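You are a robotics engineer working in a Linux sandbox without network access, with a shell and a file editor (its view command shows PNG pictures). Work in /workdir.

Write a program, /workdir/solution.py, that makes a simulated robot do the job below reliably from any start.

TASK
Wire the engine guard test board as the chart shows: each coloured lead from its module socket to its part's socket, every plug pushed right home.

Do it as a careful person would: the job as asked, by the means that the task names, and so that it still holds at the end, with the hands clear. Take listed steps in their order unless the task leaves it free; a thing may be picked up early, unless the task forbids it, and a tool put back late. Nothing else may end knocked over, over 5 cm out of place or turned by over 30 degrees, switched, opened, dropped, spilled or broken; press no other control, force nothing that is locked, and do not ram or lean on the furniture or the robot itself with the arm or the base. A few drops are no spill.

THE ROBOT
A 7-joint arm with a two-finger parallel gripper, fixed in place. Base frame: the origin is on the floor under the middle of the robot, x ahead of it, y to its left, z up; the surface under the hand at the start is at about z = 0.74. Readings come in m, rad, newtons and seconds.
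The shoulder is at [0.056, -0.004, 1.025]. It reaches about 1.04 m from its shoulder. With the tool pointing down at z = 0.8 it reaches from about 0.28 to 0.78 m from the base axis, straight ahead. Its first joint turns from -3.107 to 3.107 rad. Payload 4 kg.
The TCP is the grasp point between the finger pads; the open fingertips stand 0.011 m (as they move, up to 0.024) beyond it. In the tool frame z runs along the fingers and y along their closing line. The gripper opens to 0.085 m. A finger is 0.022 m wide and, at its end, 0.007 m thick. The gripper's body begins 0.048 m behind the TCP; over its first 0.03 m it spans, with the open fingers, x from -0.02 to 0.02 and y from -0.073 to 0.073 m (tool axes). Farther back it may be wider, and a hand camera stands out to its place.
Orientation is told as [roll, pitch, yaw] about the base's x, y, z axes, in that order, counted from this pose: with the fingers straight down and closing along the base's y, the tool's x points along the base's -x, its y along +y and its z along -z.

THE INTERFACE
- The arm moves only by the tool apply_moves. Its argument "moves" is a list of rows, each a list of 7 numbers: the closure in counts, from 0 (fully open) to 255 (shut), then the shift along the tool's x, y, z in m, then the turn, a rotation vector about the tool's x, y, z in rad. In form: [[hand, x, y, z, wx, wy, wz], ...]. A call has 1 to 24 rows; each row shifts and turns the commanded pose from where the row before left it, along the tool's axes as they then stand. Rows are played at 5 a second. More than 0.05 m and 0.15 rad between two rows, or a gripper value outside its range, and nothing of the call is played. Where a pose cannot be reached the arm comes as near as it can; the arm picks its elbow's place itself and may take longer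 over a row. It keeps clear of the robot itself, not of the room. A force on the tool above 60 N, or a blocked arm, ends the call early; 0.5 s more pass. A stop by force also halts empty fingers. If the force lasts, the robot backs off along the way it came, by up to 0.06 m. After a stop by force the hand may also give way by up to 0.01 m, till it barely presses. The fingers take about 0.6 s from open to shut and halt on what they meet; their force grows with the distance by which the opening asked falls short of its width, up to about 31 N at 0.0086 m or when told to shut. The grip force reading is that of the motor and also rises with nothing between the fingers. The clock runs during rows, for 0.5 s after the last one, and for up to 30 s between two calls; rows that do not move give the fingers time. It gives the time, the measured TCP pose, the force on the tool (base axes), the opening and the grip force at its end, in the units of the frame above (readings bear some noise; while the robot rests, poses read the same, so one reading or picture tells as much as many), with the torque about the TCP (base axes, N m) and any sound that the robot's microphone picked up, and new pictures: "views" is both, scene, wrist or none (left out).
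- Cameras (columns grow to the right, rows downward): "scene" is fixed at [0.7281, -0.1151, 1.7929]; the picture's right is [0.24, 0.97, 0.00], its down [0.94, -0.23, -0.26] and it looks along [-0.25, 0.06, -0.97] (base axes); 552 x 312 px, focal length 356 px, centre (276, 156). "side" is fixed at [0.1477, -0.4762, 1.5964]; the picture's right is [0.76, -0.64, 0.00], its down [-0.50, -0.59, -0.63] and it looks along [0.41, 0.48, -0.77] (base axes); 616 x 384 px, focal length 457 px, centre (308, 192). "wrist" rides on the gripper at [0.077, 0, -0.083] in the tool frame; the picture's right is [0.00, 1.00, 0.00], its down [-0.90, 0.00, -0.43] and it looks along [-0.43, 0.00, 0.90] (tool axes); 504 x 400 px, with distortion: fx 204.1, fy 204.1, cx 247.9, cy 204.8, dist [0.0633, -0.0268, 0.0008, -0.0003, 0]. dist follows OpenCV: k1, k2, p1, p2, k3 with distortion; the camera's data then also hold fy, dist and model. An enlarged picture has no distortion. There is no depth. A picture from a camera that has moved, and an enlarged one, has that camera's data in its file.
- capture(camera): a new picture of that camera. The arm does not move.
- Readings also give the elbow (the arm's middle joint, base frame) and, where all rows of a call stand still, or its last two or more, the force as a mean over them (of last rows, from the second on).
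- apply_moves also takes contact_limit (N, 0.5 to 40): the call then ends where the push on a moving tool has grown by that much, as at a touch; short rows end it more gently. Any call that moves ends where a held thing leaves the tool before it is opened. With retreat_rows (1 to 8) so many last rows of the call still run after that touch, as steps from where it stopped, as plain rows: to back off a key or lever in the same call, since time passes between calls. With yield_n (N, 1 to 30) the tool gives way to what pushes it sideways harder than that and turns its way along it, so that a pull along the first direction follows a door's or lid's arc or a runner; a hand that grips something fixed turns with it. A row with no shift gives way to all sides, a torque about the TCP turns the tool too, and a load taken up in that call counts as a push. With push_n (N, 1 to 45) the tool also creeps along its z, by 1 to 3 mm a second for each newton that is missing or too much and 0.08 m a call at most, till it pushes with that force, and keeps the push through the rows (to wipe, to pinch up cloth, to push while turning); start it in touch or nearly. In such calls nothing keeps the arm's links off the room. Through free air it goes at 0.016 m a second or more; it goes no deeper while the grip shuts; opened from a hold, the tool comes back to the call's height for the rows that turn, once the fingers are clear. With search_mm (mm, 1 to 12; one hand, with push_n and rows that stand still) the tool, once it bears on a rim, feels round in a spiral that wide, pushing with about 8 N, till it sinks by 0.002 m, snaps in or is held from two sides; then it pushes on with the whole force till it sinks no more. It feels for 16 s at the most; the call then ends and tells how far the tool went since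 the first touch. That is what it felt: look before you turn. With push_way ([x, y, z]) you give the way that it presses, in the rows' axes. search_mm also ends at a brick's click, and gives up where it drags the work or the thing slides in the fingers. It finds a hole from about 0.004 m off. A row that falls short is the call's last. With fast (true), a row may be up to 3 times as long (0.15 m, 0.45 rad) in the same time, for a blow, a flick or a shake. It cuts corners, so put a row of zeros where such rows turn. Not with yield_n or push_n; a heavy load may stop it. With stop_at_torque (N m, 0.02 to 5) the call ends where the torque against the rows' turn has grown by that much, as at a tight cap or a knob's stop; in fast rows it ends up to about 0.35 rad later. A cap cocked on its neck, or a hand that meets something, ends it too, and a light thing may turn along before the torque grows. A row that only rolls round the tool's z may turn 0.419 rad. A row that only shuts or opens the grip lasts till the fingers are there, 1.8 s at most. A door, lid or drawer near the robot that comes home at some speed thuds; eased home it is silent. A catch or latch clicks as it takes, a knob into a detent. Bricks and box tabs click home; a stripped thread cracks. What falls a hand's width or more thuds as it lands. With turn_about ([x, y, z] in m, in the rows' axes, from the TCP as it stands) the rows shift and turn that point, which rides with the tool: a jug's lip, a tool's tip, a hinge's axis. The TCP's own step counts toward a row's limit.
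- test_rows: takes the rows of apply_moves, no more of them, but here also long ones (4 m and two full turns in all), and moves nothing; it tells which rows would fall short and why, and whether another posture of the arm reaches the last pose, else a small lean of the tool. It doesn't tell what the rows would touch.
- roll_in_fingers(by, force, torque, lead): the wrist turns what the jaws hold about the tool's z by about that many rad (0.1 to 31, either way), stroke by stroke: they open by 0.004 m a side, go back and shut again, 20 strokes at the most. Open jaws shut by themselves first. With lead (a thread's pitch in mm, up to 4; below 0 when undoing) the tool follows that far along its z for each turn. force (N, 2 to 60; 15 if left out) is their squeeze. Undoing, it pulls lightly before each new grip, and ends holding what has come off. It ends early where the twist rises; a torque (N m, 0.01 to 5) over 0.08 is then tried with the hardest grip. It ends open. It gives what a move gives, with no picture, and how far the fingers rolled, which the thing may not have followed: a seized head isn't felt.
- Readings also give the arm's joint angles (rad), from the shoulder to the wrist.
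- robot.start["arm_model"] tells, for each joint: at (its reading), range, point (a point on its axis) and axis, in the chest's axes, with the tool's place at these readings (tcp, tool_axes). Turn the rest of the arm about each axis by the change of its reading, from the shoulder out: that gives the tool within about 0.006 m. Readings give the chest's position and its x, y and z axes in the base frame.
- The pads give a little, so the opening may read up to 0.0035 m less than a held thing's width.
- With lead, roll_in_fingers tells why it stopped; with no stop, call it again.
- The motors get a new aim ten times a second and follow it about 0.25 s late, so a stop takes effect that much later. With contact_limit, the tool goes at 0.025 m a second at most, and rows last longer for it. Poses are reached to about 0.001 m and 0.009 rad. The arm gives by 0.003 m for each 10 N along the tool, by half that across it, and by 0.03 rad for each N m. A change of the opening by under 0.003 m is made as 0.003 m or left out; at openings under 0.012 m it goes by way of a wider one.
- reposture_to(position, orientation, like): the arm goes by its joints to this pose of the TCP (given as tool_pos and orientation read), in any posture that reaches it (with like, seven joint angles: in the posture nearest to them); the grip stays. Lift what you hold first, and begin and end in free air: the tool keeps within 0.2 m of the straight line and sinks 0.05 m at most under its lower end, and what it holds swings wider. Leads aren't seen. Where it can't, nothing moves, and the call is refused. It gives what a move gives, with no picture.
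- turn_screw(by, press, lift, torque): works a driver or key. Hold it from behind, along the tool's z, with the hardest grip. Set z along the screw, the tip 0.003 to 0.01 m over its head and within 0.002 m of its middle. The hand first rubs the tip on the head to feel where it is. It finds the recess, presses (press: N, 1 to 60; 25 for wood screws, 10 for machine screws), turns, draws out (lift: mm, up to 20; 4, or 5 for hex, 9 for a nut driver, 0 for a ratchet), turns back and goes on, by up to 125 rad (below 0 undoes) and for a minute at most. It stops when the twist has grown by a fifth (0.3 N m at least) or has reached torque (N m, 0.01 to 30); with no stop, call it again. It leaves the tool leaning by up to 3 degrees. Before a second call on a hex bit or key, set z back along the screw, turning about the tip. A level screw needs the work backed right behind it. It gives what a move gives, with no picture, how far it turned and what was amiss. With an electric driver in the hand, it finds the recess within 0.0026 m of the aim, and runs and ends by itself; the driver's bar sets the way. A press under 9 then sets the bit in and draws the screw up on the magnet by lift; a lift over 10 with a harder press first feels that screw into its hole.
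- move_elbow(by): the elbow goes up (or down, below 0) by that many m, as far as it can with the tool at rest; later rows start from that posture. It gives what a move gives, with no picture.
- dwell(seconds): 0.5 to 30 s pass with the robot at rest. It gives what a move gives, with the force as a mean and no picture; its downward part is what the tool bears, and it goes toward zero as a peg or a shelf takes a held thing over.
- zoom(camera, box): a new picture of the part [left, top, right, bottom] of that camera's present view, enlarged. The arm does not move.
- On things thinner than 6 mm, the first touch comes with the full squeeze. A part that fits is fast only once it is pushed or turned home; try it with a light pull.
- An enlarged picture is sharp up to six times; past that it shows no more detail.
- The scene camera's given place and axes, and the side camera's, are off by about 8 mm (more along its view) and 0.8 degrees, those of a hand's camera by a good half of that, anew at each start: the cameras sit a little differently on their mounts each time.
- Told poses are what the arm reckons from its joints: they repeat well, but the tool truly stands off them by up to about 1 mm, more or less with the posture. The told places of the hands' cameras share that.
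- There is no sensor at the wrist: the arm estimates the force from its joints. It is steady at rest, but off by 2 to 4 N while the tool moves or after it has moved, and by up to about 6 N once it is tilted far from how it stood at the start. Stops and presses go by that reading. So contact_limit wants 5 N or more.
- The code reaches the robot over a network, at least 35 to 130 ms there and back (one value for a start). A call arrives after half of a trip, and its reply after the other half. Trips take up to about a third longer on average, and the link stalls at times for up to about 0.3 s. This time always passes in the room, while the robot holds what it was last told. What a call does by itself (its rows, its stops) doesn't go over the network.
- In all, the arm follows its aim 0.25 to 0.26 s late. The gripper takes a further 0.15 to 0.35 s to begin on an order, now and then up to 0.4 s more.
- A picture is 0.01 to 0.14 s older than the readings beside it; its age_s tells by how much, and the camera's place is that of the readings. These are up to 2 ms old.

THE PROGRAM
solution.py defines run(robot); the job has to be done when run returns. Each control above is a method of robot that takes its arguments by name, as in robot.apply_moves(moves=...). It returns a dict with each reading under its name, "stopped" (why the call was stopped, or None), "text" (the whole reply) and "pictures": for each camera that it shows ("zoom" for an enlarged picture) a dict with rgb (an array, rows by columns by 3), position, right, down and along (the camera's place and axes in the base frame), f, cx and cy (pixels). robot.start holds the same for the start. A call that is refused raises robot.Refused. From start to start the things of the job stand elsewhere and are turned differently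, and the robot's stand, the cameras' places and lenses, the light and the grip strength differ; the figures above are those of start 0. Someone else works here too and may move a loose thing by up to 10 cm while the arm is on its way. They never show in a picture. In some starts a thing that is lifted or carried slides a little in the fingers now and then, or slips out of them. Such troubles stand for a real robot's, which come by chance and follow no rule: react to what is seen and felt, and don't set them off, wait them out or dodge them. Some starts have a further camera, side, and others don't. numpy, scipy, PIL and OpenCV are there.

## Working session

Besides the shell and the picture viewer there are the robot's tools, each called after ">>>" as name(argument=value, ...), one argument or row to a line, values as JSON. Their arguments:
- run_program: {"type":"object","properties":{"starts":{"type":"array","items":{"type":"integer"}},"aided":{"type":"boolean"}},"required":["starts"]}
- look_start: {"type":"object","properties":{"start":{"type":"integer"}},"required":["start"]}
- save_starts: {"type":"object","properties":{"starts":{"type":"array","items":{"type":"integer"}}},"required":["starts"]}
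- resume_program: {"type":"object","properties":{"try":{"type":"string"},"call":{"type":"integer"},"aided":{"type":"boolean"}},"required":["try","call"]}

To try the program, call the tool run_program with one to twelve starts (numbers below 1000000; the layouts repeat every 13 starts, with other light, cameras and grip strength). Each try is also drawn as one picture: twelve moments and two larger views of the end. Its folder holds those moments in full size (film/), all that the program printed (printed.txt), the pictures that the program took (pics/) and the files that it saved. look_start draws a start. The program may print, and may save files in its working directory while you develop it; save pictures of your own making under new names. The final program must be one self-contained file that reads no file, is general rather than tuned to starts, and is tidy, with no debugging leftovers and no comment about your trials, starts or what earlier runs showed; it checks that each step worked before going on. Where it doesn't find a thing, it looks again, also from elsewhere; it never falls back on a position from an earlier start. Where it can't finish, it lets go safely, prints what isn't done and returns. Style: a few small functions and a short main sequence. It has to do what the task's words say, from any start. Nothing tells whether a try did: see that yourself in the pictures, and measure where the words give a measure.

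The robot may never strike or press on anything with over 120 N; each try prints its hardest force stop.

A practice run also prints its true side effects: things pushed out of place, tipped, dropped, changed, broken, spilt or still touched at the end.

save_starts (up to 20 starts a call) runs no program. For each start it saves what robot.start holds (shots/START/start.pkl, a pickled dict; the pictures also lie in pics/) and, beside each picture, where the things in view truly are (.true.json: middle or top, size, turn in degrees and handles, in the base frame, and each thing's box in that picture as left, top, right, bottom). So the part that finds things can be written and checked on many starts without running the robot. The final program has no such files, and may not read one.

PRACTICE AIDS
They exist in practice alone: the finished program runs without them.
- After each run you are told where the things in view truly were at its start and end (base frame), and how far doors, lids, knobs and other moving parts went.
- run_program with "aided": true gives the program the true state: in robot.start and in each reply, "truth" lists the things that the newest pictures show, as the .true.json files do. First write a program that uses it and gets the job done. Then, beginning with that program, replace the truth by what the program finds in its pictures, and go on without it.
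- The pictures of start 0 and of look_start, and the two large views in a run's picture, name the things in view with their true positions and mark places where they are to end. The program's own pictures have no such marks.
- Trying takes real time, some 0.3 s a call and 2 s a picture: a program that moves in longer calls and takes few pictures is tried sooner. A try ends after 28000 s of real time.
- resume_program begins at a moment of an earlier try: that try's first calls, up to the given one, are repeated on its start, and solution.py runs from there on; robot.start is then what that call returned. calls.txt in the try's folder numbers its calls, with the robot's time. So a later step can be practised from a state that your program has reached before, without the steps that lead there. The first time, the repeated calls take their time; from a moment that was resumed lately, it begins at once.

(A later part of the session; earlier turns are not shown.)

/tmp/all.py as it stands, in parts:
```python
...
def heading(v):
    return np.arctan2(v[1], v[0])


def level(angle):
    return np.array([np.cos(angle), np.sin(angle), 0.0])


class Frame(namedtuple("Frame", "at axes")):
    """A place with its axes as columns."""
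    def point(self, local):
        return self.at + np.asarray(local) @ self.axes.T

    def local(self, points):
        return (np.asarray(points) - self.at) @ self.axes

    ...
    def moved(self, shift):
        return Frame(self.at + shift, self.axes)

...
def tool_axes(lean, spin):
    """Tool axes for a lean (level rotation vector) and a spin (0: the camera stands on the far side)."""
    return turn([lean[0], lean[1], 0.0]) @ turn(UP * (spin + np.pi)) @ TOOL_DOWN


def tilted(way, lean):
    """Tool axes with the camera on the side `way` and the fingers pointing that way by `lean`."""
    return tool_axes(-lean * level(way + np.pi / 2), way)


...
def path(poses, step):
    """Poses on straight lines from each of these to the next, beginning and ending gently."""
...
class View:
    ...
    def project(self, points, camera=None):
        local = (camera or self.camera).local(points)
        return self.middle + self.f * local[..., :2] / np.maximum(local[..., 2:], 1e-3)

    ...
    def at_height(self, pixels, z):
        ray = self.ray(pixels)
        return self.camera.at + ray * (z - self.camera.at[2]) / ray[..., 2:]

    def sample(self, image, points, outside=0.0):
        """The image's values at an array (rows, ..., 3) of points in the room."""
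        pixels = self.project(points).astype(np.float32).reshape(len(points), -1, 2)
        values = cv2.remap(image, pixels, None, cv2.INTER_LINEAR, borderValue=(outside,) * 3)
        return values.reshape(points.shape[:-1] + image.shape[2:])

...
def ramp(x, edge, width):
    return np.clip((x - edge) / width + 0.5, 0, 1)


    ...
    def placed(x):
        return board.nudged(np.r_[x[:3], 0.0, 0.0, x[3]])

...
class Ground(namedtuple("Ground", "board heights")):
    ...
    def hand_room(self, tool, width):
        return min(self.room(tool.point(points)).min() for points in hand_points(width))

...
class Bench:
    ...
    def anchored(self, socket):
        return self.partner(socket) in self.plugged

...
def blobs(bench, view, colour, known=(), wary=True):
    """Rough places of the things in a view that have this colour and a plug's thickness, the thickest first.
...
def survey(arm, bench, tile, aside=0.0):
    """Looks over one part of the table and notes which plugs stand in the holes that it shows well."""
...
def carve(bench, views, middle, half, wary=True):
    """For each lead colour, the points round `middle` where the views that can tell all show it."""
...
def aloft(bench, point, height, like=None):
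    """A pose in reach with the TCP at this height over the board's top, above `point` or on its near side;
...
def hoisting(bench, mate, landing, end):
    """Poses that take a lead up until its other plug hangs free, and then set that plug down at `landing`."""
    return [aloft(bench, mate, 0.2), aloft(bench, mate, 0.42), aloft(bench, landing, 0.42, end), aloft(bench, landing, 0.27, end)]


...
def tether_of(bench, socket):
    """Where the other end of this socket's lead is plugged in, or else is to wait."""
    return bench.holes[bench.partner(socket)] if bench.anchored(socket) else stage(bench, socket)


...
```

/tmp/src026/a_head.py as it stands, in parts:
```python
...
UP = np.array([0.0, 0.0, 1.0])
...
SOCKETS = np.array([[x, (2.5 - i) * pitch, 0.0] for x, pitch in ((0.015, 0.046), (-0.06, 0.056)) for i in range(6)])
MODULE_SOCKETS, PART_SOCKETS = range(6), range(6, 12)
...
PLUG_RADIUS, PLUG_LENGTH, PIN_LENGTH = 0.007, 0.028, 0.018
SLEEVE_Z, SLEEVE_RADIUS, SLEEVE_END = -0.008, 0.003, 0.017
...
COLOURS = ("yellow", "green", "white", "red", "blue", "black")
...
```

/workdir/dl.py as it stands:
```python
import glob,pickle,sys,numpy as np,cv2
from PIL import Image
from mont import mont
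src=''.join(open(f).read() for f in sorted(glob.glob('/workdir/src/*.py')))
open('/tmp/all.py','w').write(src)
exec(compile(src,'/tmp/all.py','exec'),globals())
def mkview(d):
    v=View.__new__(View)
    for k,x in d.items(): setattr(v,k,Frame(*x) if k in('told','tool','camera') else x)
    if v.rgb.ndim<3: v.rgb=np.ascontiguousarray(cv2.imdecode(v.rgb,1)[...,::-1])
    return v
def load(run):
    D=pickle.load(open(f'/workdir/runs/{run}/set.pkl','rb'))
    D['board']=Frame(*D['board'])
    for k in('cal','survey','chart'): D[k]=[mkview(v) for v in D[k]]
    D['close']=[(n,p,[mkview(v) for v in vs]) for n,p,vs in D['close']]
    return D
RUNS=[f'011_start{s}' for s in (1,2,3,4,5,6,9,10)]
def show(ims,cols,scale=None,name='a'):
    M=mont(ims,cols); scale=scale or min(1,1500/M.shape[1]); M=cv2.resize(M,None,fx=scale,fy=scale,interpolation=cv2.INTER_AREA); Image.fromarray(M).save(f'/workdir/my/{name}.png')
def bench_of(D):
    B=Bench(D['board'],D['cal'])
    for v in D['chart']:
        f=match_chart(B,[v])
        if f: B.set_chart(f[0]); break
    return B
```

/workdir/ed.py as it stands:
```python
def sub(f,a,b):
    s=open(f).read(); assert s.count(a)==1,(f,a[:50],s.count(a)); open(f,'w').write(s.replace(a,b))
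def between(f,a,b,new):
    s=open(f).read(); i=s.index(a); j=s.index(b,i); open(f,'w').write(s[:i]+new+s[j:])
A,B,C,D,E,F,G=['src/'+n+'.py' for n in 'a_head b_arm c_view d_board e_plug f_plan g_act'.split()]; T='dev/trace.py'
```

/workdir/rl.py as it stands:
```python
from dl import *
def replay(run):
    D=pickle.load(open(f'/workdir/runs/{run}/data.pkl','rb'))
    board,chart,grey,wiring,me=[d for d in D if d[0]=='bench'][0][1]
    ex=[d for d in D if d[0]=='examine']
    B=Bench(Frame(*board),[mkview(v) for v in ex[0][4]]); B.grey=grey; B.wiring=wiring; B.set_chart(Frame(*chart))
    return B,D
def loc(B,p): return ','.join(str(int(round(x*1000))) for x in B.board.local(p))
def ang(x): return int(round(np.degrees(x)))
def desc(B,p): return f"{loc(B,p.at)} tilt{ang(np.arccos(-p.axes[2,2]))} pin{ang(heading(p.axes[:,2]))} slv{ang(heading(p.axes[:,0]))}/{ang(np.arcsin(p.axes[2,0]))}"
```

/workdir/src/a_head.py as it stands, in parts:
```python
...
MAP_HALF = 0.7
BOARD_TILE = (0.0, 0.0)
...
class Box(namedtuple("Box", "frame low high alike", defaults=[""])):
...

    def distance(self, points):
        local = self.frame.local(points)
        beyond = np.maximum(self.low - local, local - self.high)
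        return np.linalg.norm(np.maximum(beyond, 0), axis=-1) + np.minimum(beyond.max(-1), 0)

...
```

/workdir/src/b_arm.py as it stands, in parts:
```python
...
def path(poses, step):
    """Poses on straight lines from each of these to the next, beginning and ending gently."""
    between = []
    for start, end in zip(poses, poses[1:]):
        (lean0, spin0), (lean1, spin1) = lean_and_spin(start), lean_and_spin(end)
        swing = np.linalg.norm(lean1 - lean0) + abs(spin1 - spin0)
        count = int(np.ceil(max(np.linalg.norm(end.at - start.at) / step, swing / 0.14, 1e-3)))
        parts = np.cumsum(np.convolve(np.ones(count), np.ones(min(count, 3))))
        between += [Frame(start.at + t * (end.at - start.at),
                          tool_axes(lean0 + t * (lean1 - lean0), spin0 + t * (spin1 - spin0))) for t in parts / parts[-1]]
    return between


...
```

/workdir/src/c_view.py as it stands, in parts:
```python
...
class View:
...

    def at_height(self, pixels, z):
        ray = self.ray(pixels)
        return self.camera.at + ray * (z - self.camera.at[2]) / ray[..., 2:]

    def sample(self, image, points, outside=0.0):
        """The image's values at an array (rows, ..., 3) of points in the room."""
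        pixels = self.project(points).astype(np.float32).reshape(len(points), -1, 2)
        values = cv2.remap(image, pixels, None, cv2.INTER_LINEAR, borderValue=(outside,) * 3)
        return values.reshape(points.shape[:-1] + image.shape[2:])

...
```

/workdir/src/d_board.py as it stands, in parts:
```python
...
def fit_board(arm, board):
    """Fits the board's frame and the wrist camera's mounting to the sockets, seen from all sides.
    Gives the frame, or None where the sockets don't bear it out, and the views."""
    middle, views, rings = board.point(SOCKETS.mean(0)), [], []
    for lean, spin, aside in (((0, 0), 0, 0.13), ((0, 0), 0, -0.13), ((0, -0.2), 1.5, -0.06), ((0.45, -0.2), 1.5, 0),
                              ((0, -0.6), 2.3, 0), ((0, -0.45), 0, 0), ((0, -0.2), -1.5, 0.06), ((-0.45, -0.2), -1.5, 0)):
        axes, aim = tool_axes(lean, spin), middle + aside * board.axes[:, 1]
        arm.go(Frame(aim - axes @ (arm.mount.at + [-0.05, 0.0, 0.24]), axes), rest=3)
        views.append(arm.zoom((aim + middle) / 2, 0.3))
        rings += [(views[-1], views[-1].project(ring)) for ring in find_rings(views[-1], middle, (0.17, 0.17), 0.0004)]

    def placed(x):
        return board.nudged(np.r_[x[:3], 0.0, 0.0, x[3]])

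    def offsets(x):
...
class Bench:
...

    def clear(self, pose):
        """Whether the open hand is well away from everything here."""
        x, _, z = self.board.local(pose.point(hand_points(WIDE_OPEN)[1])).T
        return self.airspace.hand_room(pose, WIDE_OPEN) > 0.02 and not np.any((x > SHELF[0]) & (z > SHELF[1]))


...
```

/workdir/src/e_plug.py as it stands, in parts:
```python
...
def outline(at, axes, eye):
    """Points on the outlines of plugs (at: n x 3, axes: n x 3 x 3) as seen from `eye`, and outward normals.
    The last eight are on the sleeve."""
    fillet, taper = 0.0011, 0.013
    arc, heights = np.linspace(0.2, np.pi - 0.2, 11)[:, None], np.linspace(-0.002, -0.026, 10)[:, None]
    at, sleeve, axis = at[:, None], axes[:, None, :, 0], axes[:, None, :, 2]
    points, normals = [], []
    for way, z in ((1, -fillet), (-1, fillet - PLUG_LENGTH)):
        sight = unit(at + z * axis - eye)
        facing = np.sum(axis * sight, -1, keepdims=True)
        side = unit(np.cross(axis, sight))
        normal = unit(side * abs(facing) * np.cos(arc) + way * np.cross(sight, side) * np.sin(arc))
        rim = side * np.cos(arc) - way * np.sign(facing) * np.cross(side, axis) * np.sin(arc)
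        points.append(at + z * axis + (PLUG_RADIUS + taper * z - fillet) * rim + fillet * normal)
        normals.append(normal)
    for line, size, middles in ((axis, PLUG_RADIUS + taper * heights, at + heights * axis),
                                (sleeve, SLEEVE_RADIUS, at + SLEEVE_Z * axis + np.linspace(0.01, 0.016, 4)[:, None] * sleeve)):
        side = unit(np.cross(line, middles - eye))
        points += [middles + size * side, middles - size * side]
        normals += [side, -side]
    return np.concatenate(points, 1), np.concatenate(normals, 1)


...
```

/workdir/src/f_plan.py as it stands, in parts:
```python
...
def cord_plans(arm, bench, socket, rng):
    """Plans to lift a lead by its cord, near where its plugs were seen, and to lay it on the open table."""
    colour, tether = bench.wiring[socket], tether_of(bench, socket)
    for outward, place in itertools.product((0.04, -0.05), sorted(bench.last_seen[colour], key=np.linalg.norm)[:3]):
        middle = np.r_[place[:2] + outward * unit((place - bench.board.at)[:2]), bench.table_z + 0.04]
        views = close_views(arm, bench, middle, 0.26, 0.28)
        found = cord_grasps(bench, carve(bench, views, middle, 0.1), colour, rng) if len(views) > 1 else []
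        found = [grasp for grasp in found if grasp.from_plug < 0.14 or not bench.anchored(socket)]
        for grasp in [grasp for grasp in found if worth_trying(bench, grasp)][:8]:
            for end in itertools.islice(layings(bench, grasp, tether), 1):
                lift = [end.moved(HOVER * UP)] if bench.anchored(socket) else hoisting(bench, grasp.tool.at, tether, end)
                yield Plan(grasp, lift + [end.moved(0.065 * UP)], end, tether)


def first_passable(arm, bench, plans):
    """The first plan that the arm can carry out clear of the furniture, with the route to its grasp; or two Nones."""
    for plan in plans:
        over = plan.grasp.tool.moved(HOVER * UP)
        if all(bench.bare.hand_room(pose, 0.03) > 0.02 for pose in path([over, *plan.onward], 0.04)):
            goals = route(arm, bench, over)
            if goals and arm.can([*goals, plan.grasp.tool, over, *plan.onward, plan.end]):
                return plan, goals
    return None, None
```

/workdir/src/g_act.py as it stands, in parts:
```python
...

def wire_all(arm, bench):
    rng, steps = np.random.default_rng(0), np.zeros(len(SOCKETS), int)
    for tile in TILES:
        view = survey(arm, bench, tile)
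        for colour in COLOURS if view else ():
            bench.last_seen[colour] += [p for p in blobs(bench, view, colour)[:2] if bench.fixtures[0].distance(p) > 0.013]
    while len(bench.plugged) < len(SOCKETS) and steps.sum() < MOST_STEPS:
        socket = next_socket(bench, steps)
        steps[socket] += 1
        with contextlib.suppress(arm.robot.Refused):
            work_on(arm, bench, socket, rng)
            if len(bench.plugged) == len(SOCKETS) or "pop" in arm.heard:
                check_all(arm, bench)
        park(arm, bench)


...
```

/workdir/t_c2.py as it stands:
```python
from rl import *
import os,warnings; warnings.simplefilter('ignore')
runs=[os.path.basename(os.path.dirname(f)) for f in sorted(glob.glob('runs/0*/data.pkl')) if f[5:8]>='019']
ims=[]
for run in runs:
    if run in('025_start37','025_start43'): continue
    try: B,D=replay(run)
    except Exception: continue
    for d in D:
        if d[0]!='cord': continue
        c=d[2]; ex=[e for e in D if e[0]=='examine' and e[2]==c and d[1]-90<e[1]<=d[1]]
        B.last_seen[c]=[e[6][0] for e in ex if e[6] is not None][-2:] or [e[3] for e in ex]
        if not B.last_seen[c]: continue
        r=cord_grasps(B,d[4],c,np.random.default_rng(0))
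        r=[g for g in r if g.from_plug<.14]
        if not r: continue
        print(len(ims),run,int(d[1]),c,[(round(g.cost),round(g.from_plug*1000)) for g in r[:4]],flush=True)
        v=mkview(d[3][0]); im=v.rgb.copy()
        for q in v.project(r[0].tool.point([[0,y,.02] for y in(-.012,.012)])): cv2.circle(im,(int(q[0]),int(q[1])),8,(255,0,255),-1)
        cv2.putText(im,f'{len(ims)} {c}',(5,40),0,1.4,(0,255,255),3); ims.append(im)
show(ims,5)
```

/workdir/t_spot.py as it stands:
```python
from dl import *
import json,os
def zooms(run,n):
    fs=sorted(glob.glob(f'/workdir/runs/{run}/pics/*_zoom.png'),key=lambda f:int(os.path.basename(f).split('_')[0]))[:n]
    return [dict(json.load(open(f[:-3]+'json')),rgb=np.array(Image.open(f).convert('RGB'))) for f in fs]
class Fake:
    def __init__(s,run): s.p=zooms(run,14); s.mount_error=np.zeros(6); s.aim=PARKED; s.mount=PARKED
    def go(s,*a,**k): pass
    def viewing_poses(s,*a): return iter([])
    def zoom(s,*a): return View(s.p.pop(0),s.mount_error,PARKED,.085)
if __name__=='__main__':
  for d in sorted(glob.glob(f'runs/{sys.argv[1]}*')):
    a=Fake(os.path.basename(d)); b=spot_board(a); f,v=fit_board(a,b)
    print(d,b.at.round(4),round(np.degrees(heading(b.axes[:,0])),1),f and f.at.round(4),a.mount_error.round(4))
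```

```bash
cd /workdir && awk 'length>120{print FILENAME":"FNR": "$0}' src/*.py
```

```text
src/a_head.py:46: CHART_DOTS = np.array([[x, (2.5 - i) * pitch, 0.0] for x, pitch in ((0.0615, 0.0575), (-0.0615, 0.0655)) for i in range(6)])
src/b_arm.py:58:                           tool_axes(lean0 + t * (lean1 - lean0), spin0 + t * (spin1 - spin0))) for t in parts / parts[-1]]
src/c_view.py:55:         return np.maximum(mirroring_wood, ramp(-value, -0.56, 0.14) * ramp(-saturation * value / (value + 0.08), -0.18, 0.1))
src/d_board.py:52:                               ((0, -0.6), 2.3, 0), ((0, -0.45), 0, 0), ((0, -0.2), -1.5, 0.06), ((-0.45, -0.2), -1.5, 0)):
src/d_board.py:62:         return np.array([view.project(placed(x).point(SOCKETS), view.told.nudged(x[4:])) - pixel for view, pixel in rings])
src/d_board.py:203:     sizes = np.max([[radii(v, b[..., k].copy(), dots[best][None])[0] for k in range(len(painted))] for v, b in zip(views, blots)], 0)
src/e_plug.py:36:                                 (sleeve, SLEEVE_RADIUS, at + SLEEVE_Z * axis + np.linspace(0.01, 0.016, 4)[:, None] * sleeve)):
src/e_plug.py:148:     return (plug, agreeing + 0.27) if scores.mean(1).max() > 0.55 and scores.min(1).max() > 0.25 and agreeing > 0.13 else (None, 0)
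src/f_plan.py:28:                                       view.ranges([b for b in bench.fixtures[not wary:] if colour in b.alike], 0.002) > free)
src/f_plan.py:90:         leans = [lean * way for lean in (0.0, 0.3, 0.6, -0.35) for way in (level(heading(middle)), np.sign(along @ middle) * along)]
src/f_plan.py:120:     points = sighting.plug.local(carve(bench, sighting.views, sighting.plug.at, 0.06, False)[colour]) - [SLEEVE_END, 0.0, SLEEVE_Z]
src/f_plan.py:133:     """Where another lead's cord runs under the plug in this socket: the socket of that lead's end to be moved. Else None."""
src/f_plan.py:134:     rim = bench.holes[socket] + 0.002 * UP + 0.0105 * np.array([[level(angle) for angle in np.arange(0, 2 * np.pi, 0.1)]])
src/f_plan.py:157:     """Places on the open table that leave a grasped cord nearly straight from `tether`, and what speaks against each."""
src/f_plan.py:185:     lowest = min(np.min(hand_points(2 * PLUG_RADIUS)[0] @ turns[0, 2]), np.min(ends @ turns[0, 2] - [0.002, 0.007, 0.007, 0.005]))
src/f_plan.py:188:         poses = [tool] + [Frame(spots[i] + 0.028 * UP, tilted(pins[j] + off, lean)) for off, lean in ((-0.2, 0.97), (0.2, 0.97), (0, 0.5))]
src/f_plan.py:209:     return [aloft(bench, mate, 0.2), aloft(bench, mate, 0.42), aloft(bench, landing, 0.42, end), aloft(bench, landing, 0.27, end)]
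src/f_plan.py:254:                 lift = [end.moved(HOVER * UP)] if bench.anchored(socket) else hoisting(bench, grasp.tool.at, tether, end)
src/g_act.py:46:         if all(bench.bare.hand_room(pose, 0.03) > 0.02 for pose in path([arm.aim, over], 0.04)) and arm.can([over, tool]):
src/g_act.py:181:     Then the module's row: the lead that lies uppermost first. One that is begun goes on, till it has taken many steps."""
src/g_act.py:186:         loose = [place for i in PART_SOCKETS if i not in bench.plugged and i != socket for place in bench.last_seen[bench.wiring[i]]]
src/g_act.py:190:     return min((i for i in range(len(SOCKETS)) if i not in bench.plugged and (i in PART_SOCKETS or bench.anchored(i))), key=rank)
src/g_act.py:198:             bench.last_seen[colour] += [p for p in blobs(bench, view, colour)[:2] if bench.fixtures[0].distance(p) > 0.013]
src/g_act.py:229:             print(f"Not done: the {colour} lead isn't home in its {'part' if socket in PART_SOCKETS else 'module'} socket.")
```

```bash
cd /workdir && export OMP_NUM_THREADS=1 && rm -rf /tmp/src026b && cp -r src /tmp/src026b && python - <<'E'
from ed import *
between(C,"    def at_height(","    def sample(","")
sub(A,'''for x, pitch in ((0.0615, 0.0575), (-0.0615, 0.0655)) for i in range(6)])''','''
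                       for x, pitch in ((0.0615, 0.0575), (-0.0615, 0.0655)) for i in range(6)])''')
sub(A,"pitch, 0.0] \n","pitch, 0.0]\n")
sub(B,'''        parts = np.cumsum(np.convolve(np.ones(count), np.ones(min(count, 3))))
        between += [Frame(start.at + t * (end.at - start.at),
                          tool_axes(lean0 + t * (lean1 - lean0), spin0 + t * (spin1 - spin0))) for t in parts / parts[-1]]
''','''        parts = np.cumsum(np.convolve(np.ones(count), np.ones(min(count, 3))))
        for t in parts / parts[-1]:
            axes = tool_axes(lean0 + t * (lean1 - lean0), spin0 + t * (spin1 - spin0))
            between.append(Frame(start.at + t * (end.at - start.at), axes))
''')
sub(C,'''        return np.maximum(mirroring_wood, ramp(-value, -0.56, 0.14) * ramp(-saturation * value / (value + 0.08), -0.18, 0.1))
''','''        plain = ramp(-value, -0.56, 0.14) * ramp(-saturation * value / (value + 0.08), -0.18, 0.1)
        return np.maximum(plain, mirroring_wood)
''')
sub(D,'''    for lean, spin, aside in (((0, 0), 0, 0.13), ((0, 0), 0, -0.13), ((0, -0.2), 1.5, -0.06), ((0.45, -0.2), 1.5, 0),
                              ((0, -0.6), 2.3, 0), ((0, -0.45), 0, 0), ((0, -0.2), -1.5, 0.06), ((-0.45, -0.2), -1.5, 0)):
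''','''    for lean, spin, aside in BOARD_VIEWS:
''')
sub(A,"BOARD_TILE = (","""# The views for measuring the board, as (the tool's lean, its spin, a shift along the board).
BOARD_VIEWS = (((0, 0), 0, 0.13), ((0, 0), 0, -0.13), ((0, -0.2), 1.5, -0.06), ((0.45, -0.2), 1.5, 0),
               ((0, -0.6), 2.3, 0), ((0, -0.45), 0, 0), ((0, -0.2), -1.5, 0.06), ((-0.45, -0.2), -1.5, 0))
# The middles of the pictures that cover the table.
BOARD_TILE = (""")
sub(D,'''        return np.array([view.project(placed(x).point(SOCKETS), view''','''        sockets = placed(x).point(SOCKETS)
        return np.array([view.project(sockets, view''')
sub(D,"for k in range(len(painted))] for v, b in zip(views, blots)], 0)","for k in range(len(painted))]\n                    for v, b in zip(views, blots)], 0)")
sub(E,'''    for line, size, middles in ((axis, PLUG_RADIUS + taper * heights, at + heights * axis),
                                (sleeve, SLEEVE_RADIUS, at + SLEEVE_Z * axis + np.linspace(0.01, 0.016, 4)[:, None] * sleeve)):
''','''    cylinders = ((axis, PLUG_RADIUS + taper * heights, at + heights * axis),
                 (sleeve, SLEEVE_RADIUS, at + SLEEVE_Z * axis + np.linspace(0.01, 0.016, 4)[:, None] * sleeve))
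    for line, size, middles in cylinders:
''')
sub(E,'''    return (plug, agreeing + 0.27) if scores.mean(1).max() > 0.55 and scores.min(1).max() > 0.25 and agreeing > 0.13 else (None, 0)
''','''    has_top = scores.mean(1).max() > 0.55 and scores.min(1).max() > 0.25
    return (plug, agreeing + 0.27) if has_top and agreeing > 0.13 else (None, 0)
''')
sub(D,'''    def distance(self, points):
        """How far points''','''    def alike(self, colour, wary):
        """The fixed things that could be mistaken for this colour's lead; the board is one only for the wary."""
        return [box for box in self.fixtures[0 if wary else 1:] if colour in box.alike]

    def distance(self, points):
        """How far points''')
sub(F,"[b for b in bench.fixtures[not wary:] if colour in b.alike]","bench.alike(colour, wary)")
sub(E,"[b for b in bench.fixtures[not wary:] if colour in b.alike]","bench.alike(colour, wary)")
sub(F,'''        leans = [lean * way for lean in (0.0, 0.3, 0.6, -0.35) for way in (level(heading(middle)), np.sign(along @ middle) * along)]
''','''        outward = (level(heading(middle)), np.sign(along @ middle) * along)
        leans = [lean * way for lean in (0.0, 0.3, 0.6, -0.35) for way in outward]
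''')
sub(F,'''    points = sighting.plug.local(carve(bench, sighting.views, sighting.plug.at, 0.06, False)[colour]) - [SLEEVE_END, 0.0, SLEEVE_Z]
''','''    cord = carve(bench, sighting.views, sighting.plug.at, 0.06, wary=False)[colour]
    points = sighting.plug.local(cord) - [SLEEVE_END, 0.0, SLEEVE_Z]
''')
sub(F,'''    """Where another lead's cord runs under the plug in this socket: the socket of that lead's end to be moved. Else None."""
    rim = bench.holes[socket] + 0.002 * UP + 0.0105 * np.array([[level(angle) for angle in np.arange(0, 2 * np.pi, 0.1)]])
''','''    """If another lead's cord runs under the plug in this socket, the socket of that lead's end to be moved."""
    rim = bench.holes[socket] + 0.002 * UP + 0.0105 * np.array([[level(a) for a in np.arange(0, 2 * np.pi, 0.1)]])
''')
sub(F,"nearly straight from `tether`, and what speaks against each.","nearly straight from `tether`, and their costs.")
sub(F,'''@ turns[0, 2]), np.min(ends''','''@ turns[0, 2]),
                 np.min(ends''')
sub(F,'''tilted(pins[j] + off, lean)) for off''','''tilted(pins[j] + off, lean))
                          for off''')
sub(F,"aloft(bench, mate, 0.42), aloft(bench, landing, 0.42","aloft(bench, mate, 0.42),\n            aloft(bench, landing, 0.42")
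sub(F,'''    colour, tether = bench.wiring[socket], tether_of(bench, socket)
''','''    colour, tether, held_fast = bench.wiring[socket], tether_of(bench, socket), bench.anchored(socket)
''')
sub(F,"or not bench.anchored(socket)]","or not held_fast]")
sub(F,"if bench.anchored(socket) else hoisting(bench, grasp","if held_fast else hoisting(bench, grasp")
sub(D,'''    def clear(self, pose):''','''    def passable(self, poses):
        """Whether the nearly shut hand passes over all fixed things on its way through these poses."""
        return all(self.bare.hand_room(pose, 0.03) > 0.02 for pose in path(poses, 0.04))

    def clear(self, pose):''')
sub(G,"all(bench.bare.hand_room(pose, 0.03) > 0.02 for pose in path([arm.aim, over], 0.04))","bench.passable([arm.aim, over])")
sub(F,"all(bench.bare.hand_room(pose, 0.03) > 0.02 for pose in path([over, *plan.onward], 0.04))","bench.passable([over, *plan.onward])")
sub(G,"One that is begun goes on, till it has taken many steps.","One that is begun goes on for some steps.")
sub(G,"and i != socket for place in","and i != socket\n                 for place in")
sub(G,'''    return min((i for i in range(len(SOCKETS)) if i not in bench.plugged and (i in PART_SOCKETS or bench.anchored(i))), key=rank)
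''','''    ready = [i for i in range(len(SOCKETS)) if i in PART_SOCKETS or bench.anchored(i)]
    return min((i for i in ready if i not in bench.plugged), key=rank)
''')
sub(G,'''def wire_all(arm, bench):
    rng, steps = np.random.default_rng(0), np.zeros(len(SOCKETS), int)
    for tile in TILES:
        view = survey(arm, bench, tile)
        for colour in COLOURS if view else ():
            bench.last_seen[colour] += [p for p in blobs(bench, view, colour)[:2] if bench.fixtures[0].distance(p) > 0.013]
''','''def note_leads(arm, bench):
    """A first look at where each lead's plugs lie."""
    for view in filter(None, [survey(arm, bench, tile) for tile in TILES]):
        for colour in COLOURS:
            places = blobs(bench, view, colour)[:2]
            bench.last_seen[colour] += [place for place in places if bench.fixtures[0].distance(place) > 0.013]


def wire_all(arm, bench):
    """Works on one socket after another till every plug has been felt to be home."""
    rng, steps = np.random.default_rng(0), np.zeros(len(SOCKETS), int)
''')
sub(G,"    wire_all(arm, bench)\n","    note_leads(arm, bench)\n    wire_all(arm, bench)\n")
sub(G,'''            print(f"Not done: the {colour} lead isn't home in its {'part' if socket in PART_SOCKETS else 'module'} socket.")''','''            row = "part" if socket in PART_SOCKETS else "module"
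            print(f"Not done: the {colour} lead isn't home in its {row} socket.")''')
E
awk 'length>120{print FILENAME":"FNR": "$0}' src/*.py
cat > t_names.py <<'E'
import symtable,builtins,glob
s=''.join(open(f).read() for f in sorted(glob.glob('src/*.py'))); t=symtable.symtable(s,'x','exec'); top={x.get_name() for x in t.get_symbols() if x.is_assigned() or x.is_imported() or x.is_namespace()}
def walk(u):
    for x in u.get_symbols():
        if x.is_global() and x.get_name() not in top and not hasattr(builtins,x.get_name()): print('UNDEFINED',u.get_name(),x.get_name())
    for c in u.get_children(): walk(c)
walk(t)
E
python t_names.py; python t_spot.py 025 | head -4; cat t_plan.py | head -30; python t_c2.py | tail -2
```

```text
runs/025_start35 [ 0.6112 -0.0609  0.77  ] -0.3 [ 0.6089 -0.0598  0.77  ] [ 0.0002  0.002  -0.0036 -0.0066 -0.0016 -0.0056]
runs/025_start36 [ 0.7054 -0.1047  0.77  ] 0.0 [ 0.7103 -0.1099  0.7705] [ 0.0049  0.0003 -0.0084  0.0005 -0.0029  0.0008]
runs/025_start37 [ 0.6078 -0.0574  0.77  ] -0.3 [ 0.61   -0.0597  0.7702] [ 0.001  -0.0078  0.0135 -0.0041  0.0066 -0.0061]
runs/025_start38 [ 0.606  -0.1075  0.77  ] 0.2 [ 0.6097 -0.11    0.7703] [ 0.0007 -0.0014 -0.0041  0.0023  0.0029  0.0043]
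from rl import *
import warnings,time,dl; warnings.simplefilter('ignore')
B,D=replay(sys.argv[1]); rng=np.random.default_rng(0)
for i in PART_SOCKETS: B.plugged[i]=upright(B.holes[i])
for d in D:
    if d[0]!='examine' or d[1]<float(sys.argv[2]) or not d[6]: continue
    _,clock,c,place,views,known,plug=d; plug=Frame(*plug); views=[mkview(v) for v in views]
    B.tiles={0:(views[0],{'a':np.zeros(views[0].rgb.shape[:2],np.float32)})}
    s=B.wiring.index(c); t=time.time()
    p=next(plug_plans(B,s,[Sighting(plug,False,views)],rng),None)
    if not p: print(clock,c,'none'); continue
    g=p.grasp; out=f"{clock:.0f} {c[:3]} {desc(B,plug)} slant{ang(np.arctan2(g.held.axes[0,2],g.held.axes[2,2]))} cost{g.cost:.0f} "
    if p.seat: out+='insert'
    else:
        out+='-> '+desc(B,p.end.times(g.held))
    print(out,f'{time.time()-t:.1f}s')
13 025_start44 996 blue [(19, 80), (19, 77), (20, 80), (21, 77)]
14 026_start42 2205 blue [(15, 33), (16, 33), (18, 33), (19, 31)]
```

```bash
cd /workdir && ./mk.sh && wc -l src/*.py solution.py && python t_names.py && cat mk.sh
```

```text
   166 src/a_head.py
   156 src/b_arm.py
    70 src/c_view.py
   227 src/d_board.py
   252 src/e_plug.py
   273 src/f_plan.py
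   238 src/g_act.py
  1493 solution.py
  2875 total
#!/bin/bash
cd /workdir; cat src/*.py dev/trace.py "$@" > solution.py; python -m pyflakes solution.py 2>/dev/null | head; python -c "import ast;ast.parse(open('solution.py').read())"
```

```bash
cd /workdir && cat src/a*.py src/b*.py src/c*.py
```

```text
"""Wires the engine guard test board as its chart shows."""
import contextlib
import functools
import itertools
from collections import namedtuple

import cv2
import numpy as np
from scipy.cluster.hierarchy import fclusterdata
from scipy.optimize import least_squares
from scipy.sparse.csgraph import dijkstra
from scipy.spatial.transform import Rotation

UP = np.array([0.0, 0.0, 1.0])
TOOL_DOWN = np.diag([-1.0, 1.0, -1.0])
SHOULDER = np.array([0.056, -0.004, 1.025])
UPPER_ARM, FOREARM, HAND_LENGTH = 0.421, 0.314, 0.310
TABLE_Z = 0.74
WIDE_OPEN = 0.085

# The board's frame: origin on its top, between the racks; x towards the chart, y to the left.
BOARD_HEIGHT = 0.03
SOCKETS = np.array([[x, (2.5 - i) * pitch, 0.0] for x, pitch in ((0.015, 0.046), (-0.06, 0.056)) for i in range(6)])
MODULE_SOCKETS, PART_SOCKETS = range(6), range(6, 12)
RING_RADIUS = 0.0081
RACK_HOLES = np.array([[0.042 * (i - 2.5), y, -0.005] for y in (0.232, -0.232) for i in range(6)])
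# Fixed things as (low corner, high corner, the lead colours that they could be mistaken for).
FIXTURES = [((-0.13, -0.18, -0.03), (0.09, 0.18, 0.0), "white"),
            ((0.051, -0.042, 0.0), (0.08, 0.042, 0.016), "black"),
            ((-0.126, 0.217, -0.03), (0.126, 0.247, -0.005), ""),
            ((-0.126, -0.247, -0.03), (0.126, -0.217, -0.005), "")]
FIXTURES += [((-0.108 - r, y - r, 0.0), (-0.108 + r, y + r, h), alike) for y, r, h, alike in (
    (0.14, 0.011, 0.03, "red yellow"), (0.084, 0.015, 0.018, "red yellow"), (0.028, 0.013, 0.026, "green white black"),
    (-0.028, 0.014, 0.024, "black white"), (-0.084, 0.009, 0.018, "red"), (-0.14, 0.009, 0.018, "black"))]
FIXTURES += [((x - 0.012, y - 0.011, -0.03), (x + 0.012, y + 0.011, -0.027), "white black")
             for x in (-0.1, 0.06) for y in (0.191, -0.191)]
TABLE = ((-0.42, -0.51, -0.1), (0.37, 0.6, -BOARD_HEIGHT), "")
SURROUNDINGS = [((-0.7, -0.7, 0), (0.7, -0.5, 1.0), ""), ((0.36, -0.7, 0), (0.7, 0.7, 1.0), ""),
                ((0.0, 0.44, 0), (0.7, 0.7, 0.01), "")]
SHELF = (0.11, 0.61)
MAP_HALF = 0.7
# The views for measuring the board, as (the tool's lean, its spin, a shift along the board).
BOARD_VIEWS = (((0, 0), 0, 0.13), ((0, 0), 0, -0.13), ((0, -0.2), 1.5, -0.06), ((0.45, -0.2), 1.5, 0),
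               ((0, -0.6), 2.3, 0), ((0, -0.45), 0, 0), ((0, -0.2), -1.5, 0.06), ((-0.45, -0.2), -1.5, 0))
# The middles of the pictures that cover the table.
BOARD_TILE = (0.0, 0.0)
TILES = ((-0.25, 0.0), (-0.22, 0.28), (0.07, 0.28), BOARD_TILE, (0.07, -0.28), (-0.22, -0.28))

# The chart's frame: origin amid its dots; x up the sheet, y to the left, z out of the sheet.
CHART_DOTS = np.array([[x, (2.5 - i) * pitch, 0.0]
                       for x, pitch in ((0.0615, 0.0575), (-0.0615, 0.0655)) for i in range(6)])
CHART_SHEET = ((-0.146, -0.203, -0.004), (0.168, 0.203, 0.0), "yellow green white red blue black")

# A plug's frame: origin where the pin leaves the body; z along the pin, x along the cord's sleeve.
PLUG_RADIUS, PLUG_LENGTH, PIN_LENGTH = 0.007, 0.028, 0.018
SLEEVE_Z, SLEEVE_RADIUS, SLEEVE_END = -0.008, 0.003, 0.017
PLUG_MIDDLE = np.array([0.0, 0.0, -PLUG_LENGTH / 2])
PIN_TIP = np.array([0.0, 0.0, PIN_LENGTH])
PLUG_GRIP, CORD_GRIP = (0.0122, 0.0148), (0.001, 0.006)
SLANTS = (0, 18, -18, 34, -34, 38, -38, 45, -45, 55, -55, 70, -70, 90, -90, 110, -110)
RELEASE_OPENING, HOVER = 0.024, 0.1
FEELING = 0.001 * np.array([(0, 0), (2.5, 0), (-2.5, 0), (0, 2.5), (0, -2.5), (0, 0), (5, 0), (-5, 0),
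                            (2.5, 2.5), (-2.5, -2.5), (2.5, -2.5), (-2.5, 2.5), (7.5, 0), (-7.5, 0)])
MOST_STEPS, LAY_COST, UNWINDING = 70, 34, 4.0

COLOURS = ("yellow", "green", "white", "red", "blue", "black")
HUES = {"yellow": (39.5, 65, 0.56), "green": (85, 170, 0.24), "red": (-25, 17, 0.48), "blue": (205, 245, 0.32)}


def unit(v):
    return v / np.maximum(np.linalg.norm(v, axis=-1, keepdims=True), 1e-12)


def turn(vector):
    return Rotation.from_rotvec(vector).as_matrix()


def wrapped(angle):
    return (angle + np.pi) % (2 * np.pi) - np.pi


def heading(v):
    return np.arctan2(v[1], v[0])


def level(angle):
    return np.array([np.cos(angle), np.sin(angle), 0.0])


class Frame(namedtuple("Frame", "at axes")):
    """A place with its axes as columns."""

    def point(self, local):
        return self.at + np.asarray(local) @ self.axes.T

    def local(self, points):
        return (np.asarray(points) - self.at) @ self.axes

    def times(self, inner):
        return Frame(self.point(inner.at), self.axes @ inner.axes)

    def inverse(self):
        return Frame(-self.at @ self.axes, self.axes.T)

    def moved(self, shift):
        return Frame(self.at + shift, self.axes)

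    def nudged(self, change):
        """Shifted by change[:3] and turned by change[3:], along its own axes."""
        return Frame(self.point(change[:3]), self.axes @ turn(change[3:]))

    def change_to(self, other):
        return np.r_[self.local(other.at), Rotation.from_matrix(self.axes.T @ other.axes).as_rotvec()]


CHART_PLACE = Frame(np.array([0.22, 0.0, 0.096]), turn([0.0, -np.radians(60), 0.0]))


class Box(namedtuple("Box", "frame low high alike", defaults=[""])):
    """A block between two corners in a frame."""

    def distance(self, points):
        local = self.frame.local(points)
        beyond = np.maximum(self.low - local, local - self.high)
        return np.linalg.norm(np.maximum(beyond, 0), axis=-1) + np.minimum(beyond.max(-1), 0)

    def hit(self, eye, rays, margin=0.0):
        """How far each ray goes till it meets the block."""
        start, slope = self.frame.local(eye), 1 / (rays @ self.frame.axes + 1e-12)
        one, other = (self.low - start - margin) * slope, (self.high - start + margin) * slope
        enter, leave = np.minimum(one, other).max(-1), np.maximum(one, other).min(-1)
        return np.where((enter < leave) & (enter > 0), enter, np.inf)


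def fingertip(width):
    """How far the fingertips stand beyond the TCP at this opening."""
    return np.sqrt(0.057 ** 2 - (width / 2 - 0.005) ** 2) - 0.033


def hand_boxes(tool, width):
    """The fingers, then the rest of the hand and the wrist."""
    tip, y = fingertip(width), width / 2
    finger = [((-0.011, y, tip - 0.008), (0.011, y + 0.008, tip)),
              ((-0.011, y, tip - 0.038), (0.011, y + 0.014, tip - 0.008)),
              ((-0.014, y - 0.002, tip - 0.05), (0.014, y + 0.03, tip - 0.038))]
    finger += [((a[0], -b[1], a[2]), (b[0], -a[1], b[2])) for a, b in finger]
    rest = [((-0.02, -0.06 - y / 3, -0.085), (0.02, 0.06 + y / 3, tip - 0.055)),
            ((-0.04, -0.04, -0.15), (0.04, 0.04, -0.088)), ((-0.056, -0.02, -0.12), (-0.036, 0.02, -0.078)),
            ((0.062, -0.015, -0.108), (0.094, 0.015, -0.078)), ((0.035, -0.045, -0.168), (0.08, 0.045, -0.138)),
            ((-0.046, -0.046, -0.36), (0.046, 0.046, -0.15))]
    return [Box(tool, low, high) for low, high in finger + rest]


@functools.lru_cache
def hand_points(width):
    """Points on the fingers, and on the rest of the hand with a margin round it, in the tool's frame."""
    clouds = []
    for index, box in enumerate(hand_boxes(None, width)):
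        margin, pitch = (0.0, 0.004) if index < 6 else (0.004, 0.012)
        low, high = np.array(box.low) - margin, np.array(box.high) + margin
        ticks = [np.linspace(a, b, int(np.ceil((b - a) / pitch)) + 1) for a, b in zip(low, high)]
        grid = np.stack(np.meshgrid(*ticks), -1).reshape(-1, 3)
        clouds.append(grid[(np.isclose(grid, low) | np.isclose(grid, high)).any(1)])
    return np.concatenate(clouds[:6]), np.concatenate(clouds[6:])


# ---------------------------------------------------------------- the arm

def tool_axes(lean, spin):
    """Tool axes for a lean (level rotation vector) and a spin (0: the camera stands on the far side)."""
    return turn([lean[0], lean[1], 0.0]) @ turn(UP * (spin + np.pi)) @ TOOL_DOWN


def tilted(way, lean):
    """Tool axes with the camera on the side `way` and the fingers pointing that way by `lean`."""
    return tool_axes(-lean * level(way + np.pi / 2), way)


PARKED = Frame(np.array([0.53, 0.0, 1.03]), tilted(0.0, 0.6))


def lean_and_spin(pose):
    """The inverse of tool_axes, with the spin on the side that the last joint can reach."""
    z = pose.axes[:, 2]
    lean = unit(np.cross(-UP, z)) * np.arccos(np.clip(-z[2], -1, 1))
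    bearing = heading(pose.at - HAND_LENGTH * z - SHOULDER * [0, 1, 1])
    return lean[:2], bearing + wrapped(heading(turn(-lean) @ pose.axes[:, 0]) - bearing)


def posture(pose):
    """Joint angles with the elbow straight up, and the room left to the arm's limits (below 0: out of reach)."""
    wrist = pose.at - HAND_LENGTH * pose.axes[:, 2] - SHOULDER
    reach = np.linalg.norm(wrist)
    bend = np.arccos(np.clip((reach ** 2 - UPPER_ARM ** 2 - FOREARM ** 2) / (2 * UPPER_ARM * FOREARM), -1, 1))
    raised = np.arccos(wrist[2] / reach) - np.arctan2(FOREARM * np.sin(bend), UPPER_ARM + FOREARM * np.cos(bend))
    hand = (turn(UP * heading(wrist)) @ turn([0, raised + bend, 0])).T @ pose.axes
    twist, fold = np.arctan2(hand[1, 2], hand[0, 2]), np.arccos(np.clip(hand[2, 2], -1, 1))
    room = min(10 * (0.715 - reach), 2.45 - bend, 1.97 - fold, 4 * wrist[0] - 0.2)
    return [heading(wrist), raised, 0.0, bend, twist, fold, np.arctan2(hand[2, 1], hand[2, 0])], room


def in_reach(pose):
    return posture(pose)[1] > 0 and abs(wrapped(lean_and_spin(pose)[1] - heading(pose.at))) < 2.75


def leaning_poses(point, local, spin):
    """Tool poses in reach that have their point `local` at `point`, leaning more and more towards the robot."""
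    for lean in np.arange(0.0, 1.2, 0.06):
        axes = tool_axes(-lean * level(heading(point) + np.pi / 2), spin)
        pose = Frame(point - axes @ local, axes)
        if posture(pose)[1] > 0.05:
            yield pose


def path(poses, step):
    """Poses on straight lines from each of these to the next, beginning and ending gently."""
    between = []
    for start, end in zip(poses, poses[1:]):
        (lean0, spin0), (lean1, spin1) = lean_and_spin(start), lean_and_spin(end)
        swing = np.linalg.norm(lean1 - lean0) + abs(spin1 - spin0)
        count = int(np.ceil(max(np.linalg.norm(end.at - start.at) / step, swing / 0.14, 1e-3)))
        parts = np.cumsum(np.convolve(np.ones(count), np.ones(min(count, 3))))
        for t in parts / parts[-1]:
            axes = tool_axes(lean0 + t * (lean1 - lean0), spin0 + t * (spin1 - spin0))
            between.append(Frame(start.at + t * (end.at - start.at), axes))
    return between


class Arm:
    """The robot with its newest reading."""

    def __init__(self, robot):
        self.robot, self.reading, self.closure, self.heard = robot, robot.start, 0, set()
        self.lens = robot.start["pictures"]["wrist"]
        self.told_mount = self.pose.inverse().times(camera_frame(self.lens))
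        self.aim, self.mount_error = self.pose, np.zeros(6)

    @property
    def pose(self):
        axes = Rotation.from_euler("xyz", self.reading["orientation"]).as_matrix() @ TOOL_DOWN
        return Frame(np.array(self.reading["tool_pos"]), axes)

    @property
    def width(self):
        return self.reading["gripper_width"]

    @property
    def holding(self):
        return self.closure == 255 and self.width > CORD_GRIP[0]

    @property
    def force(self):
        return np.array(self.reading.get("mean force", self.reading["force"]))

    @property
    def mount(self):
        return self.told_mount.nudged(self.mount_error)

    def rows(self, poses):
        steps = [a.inverse().times(b) for a, b in zip([self.aim] + poses, poses)]
        return [[self.closure, *s.at.tolist(), *Rotation.from_matrix(s.axes).as_rotvec().tolist()] for s in steps]

    def play(self, poses, bearing=False, **options):
        """Moves through the poses; tells whether the last one was reached. The aim follows the readings,
        unless the tool is bearing on something."""
        for first in range(0, len(poses), 24):
            part = poses[first:first + 24]
            self.reading = self.robot.apply_moves(moves=self.rows(part), **options)
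            self.heard |= {sound for sound in ("snap", "pop") if sound in self.reading["text"]}
            if self.reading["stopped"] or "out of reach" in self.reading["text"]:
                self.aim = self.pose
                return False
            gap = part[-1].change_to(self.pose)
            self.aim = part[-1].nudged(gap * (0 if bearing else 0.4 if np.linalg.norm(gap[:3]) < 0.0015 else 1))
        return True

    def go(self, *goals, step=0.045, rest=1, **options):
        return self.play(path([self.aim, *goals], step) + [goals[-1]] * rest, **options)

    def can(self, goals):
        """Whether the arm could go through these poses from where it stands."""
        poses = path([self.aim, *goals], 0.045)
        some = [poses[i] for i in np.unique(np.linspace(0, len(poses) - 1, 24).round().astype(int))]
        try:
            return "would fall short" not in self.robot.test_rows(moves=self.rows(some))
        except self.robot.Refused:
            return False

    def stay(self, rows=2, **options):
        return self.play([self.aim] * rows, **options)

    def open_to(self, width):
        self.closure = int(np.clip(round(255 - 3000 * width), 0, 255))
        self.stay()

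    def repose(self, pose):
        """Goes to the pose by its joints, elbow up."""
        angles = Rotation.from_matrix(pose.axes @ TOOL_DOWN).as_euler("xyz")
        with contextlib.suppress(self.robot.Refused):
            self.reading = self.robot.reposture_to(position=pose.at.tolist(), orientation=angles.tolist(),
                                                   like=[float(q) for q in posture(pose)[0]])
        self.aim = self.pose

    def zoom(self, point, span):
        """An enlarged wrist picture, `span` wide round `point`."""
        x, y, z = self.pose.times(self.mount).local(point)
        rows, columns = self.lens["rgb"].shape[:2]
        bulge = 1 + self.lens["dist"][0] * min((x * x + y * y) / z ** 2, 1)
        middle = np.array([self.lens["cx"], self.lens["cy"]]) + self.lens["f"] * bulge * np.array([x, y]) / z
        size = np.array([1.0, rows / columns]) * np.clip(self.lens["f"] * span / z, columns / 6, columns * 0.6)
        corner = np.clip(middle - size / 2, 0, [columns, rows] - size)
        reply = self.robot.zoom(camera="wrist", box=[int(n) for n in (*corner, *(corner + size))])
        return View(reply["pictures"]["zoom"], self.mount_error, self.pose, self.width)

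    def viewing_poses(self, point, eye, span):
        """Tool poses with the camera at `eye` and `span` round `point` in its sight."""
        for spin in (0.0, 1.3, -1.3, 2.2, -2.2):
            for pose in leaning_poses(eye, self.mount.at, spin):
                x, y, z = pose.times(self.mount).local(point)
                if abs(x) + span / 2 < 1.15 * z and 0.4 * span - 0.95 * z < y < 0.2 * z:
                    yield pose

# ---------------------------------------------------------------- pictures

def camera_frame(picture):
    axes = np.column_stack([picture["right"], picture["down"], picture["along"]])
    return Frame(np.array(picture["position"]), Rotation.from_matrix(axes).as_matrix())


class View:
    """An enlarged wrist picture with the pose and opening of the hand that took it."""

    def __init__(self, picture, mount_error, tool, width):
        self.rgb, self.f = picture["rgb"], picture["f"]
        self.middle = np.array([picture["cx"], picture["cy"]]) - 0.5
        self.told, self.tool, self.width = camera_frame(picture), tool, width
        self.camera = self.told.nudged(mount_error)

    def project(self, points, camera=None):
        local = (camera or self.camera).local(points)
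        return self.middle + self.f * local[..., :2] / np.maximum(local[..., 2:], 1e-3)

    def ray(self, pixels):
        slopes = (np.asarray(pixels) - self.middle) / self.f
        return unit(np.concatenate([slopes, np.ones_like(slopes[..., :1])], -1) @ self.camera.axes.T)

    def sample(self, image, points, outside=0.0):
        """The image's values at an array (rows, ..., 3) of points in the room."""
        pixels = self.project(points).astype(np.float32).reshape(len(points), -1, 2)
        values = cv2.remap(image, pixels, None, cv2.INTER_LINEAR, borderValue=(outside,) * 3)
        return values.reshape(points.shape[:-1] + image.shape[2:])

    def ranges(self, boxes, margin=0.0):
        """For each pixel, how far off the nearest of the boxes is."""
        rows, columns = self.rgb.shape[:2]
        rays = self.ray(np.stack(np.meshgrid(np.arange(0.5, columns, 2), np.arange(0.5, rows, 2)), -1))
        nearest = np.min([np.full(rays.shape[:2], 9.0)] + [b.hit(self.camera.at, rays, margin) for b in boxes], 0)
        return cv2.resize(nearest.astype(np.float32), (columns, rows), interpolation=cv2.INTER_NEAREST)

    def balanced(self, grey):
        return cv2.GaussianBlur(self.rgb.astype(np.float32) / grey.astype(np.float32), (0, 0), 1)


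def ramp(x, edge, width):
    return np.clip((x - edge) / width + 0.5, 0, 1)


def likeness(image, colour):
    """How much each pixel (0 to 1) looks like this lead colour; the board's grey is 1 in the image."""
    hue, saturation, value = np.moveaxis(cv2.cvtColor(image, cv2.COLOR_RGB2HSV), -1, 0)
    if colour == "black":
        mirroring_wood = ramp(-value / (cv2.blur(value, (151, 151)) + 1e-3), -0.37, 0.1) * ramp(-abs(hue - 28), -20, 8)
        plain = ramp(-value, -0.56, 0.14) * ramp(-saturation * value / (value + 0.08), -0.18, 0.1)
        return np.maximum(plain, mirroring_wood)
    if colour == "white":
        return ramp(value, 0.53, 0.15) * ramp(-saturation, -0.235, 0.1)
    low, high, vivid = HUES[colour]
    hue = (hue + 60) % 360 - 60
    return ramp(hue, low, 4) * ramp(-hue, -high, 8) * ramp(saturation, vivid, 0.12) * ramp(value, 0.15, 0.1)


def thickness(mask):
    """For each pixel of a mask, the distance to its edge."""
    solid = cv2.morphologyEx((mask > 0.5).astype(np.uint8), cv2.MORPH_CLOSE, np.ones((3, 3), np.uint8))
    return cv2.distanceTransform(solid, cv2.DIST_L2, 5)


def plane_grid(middle, half, pitch):
    x, y = np.meshgrid(*[np.arange(-h, h, pitch) for h in half], indexing="ij")
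    return middle + np.stack([x, y, 0 * x], -1)
```

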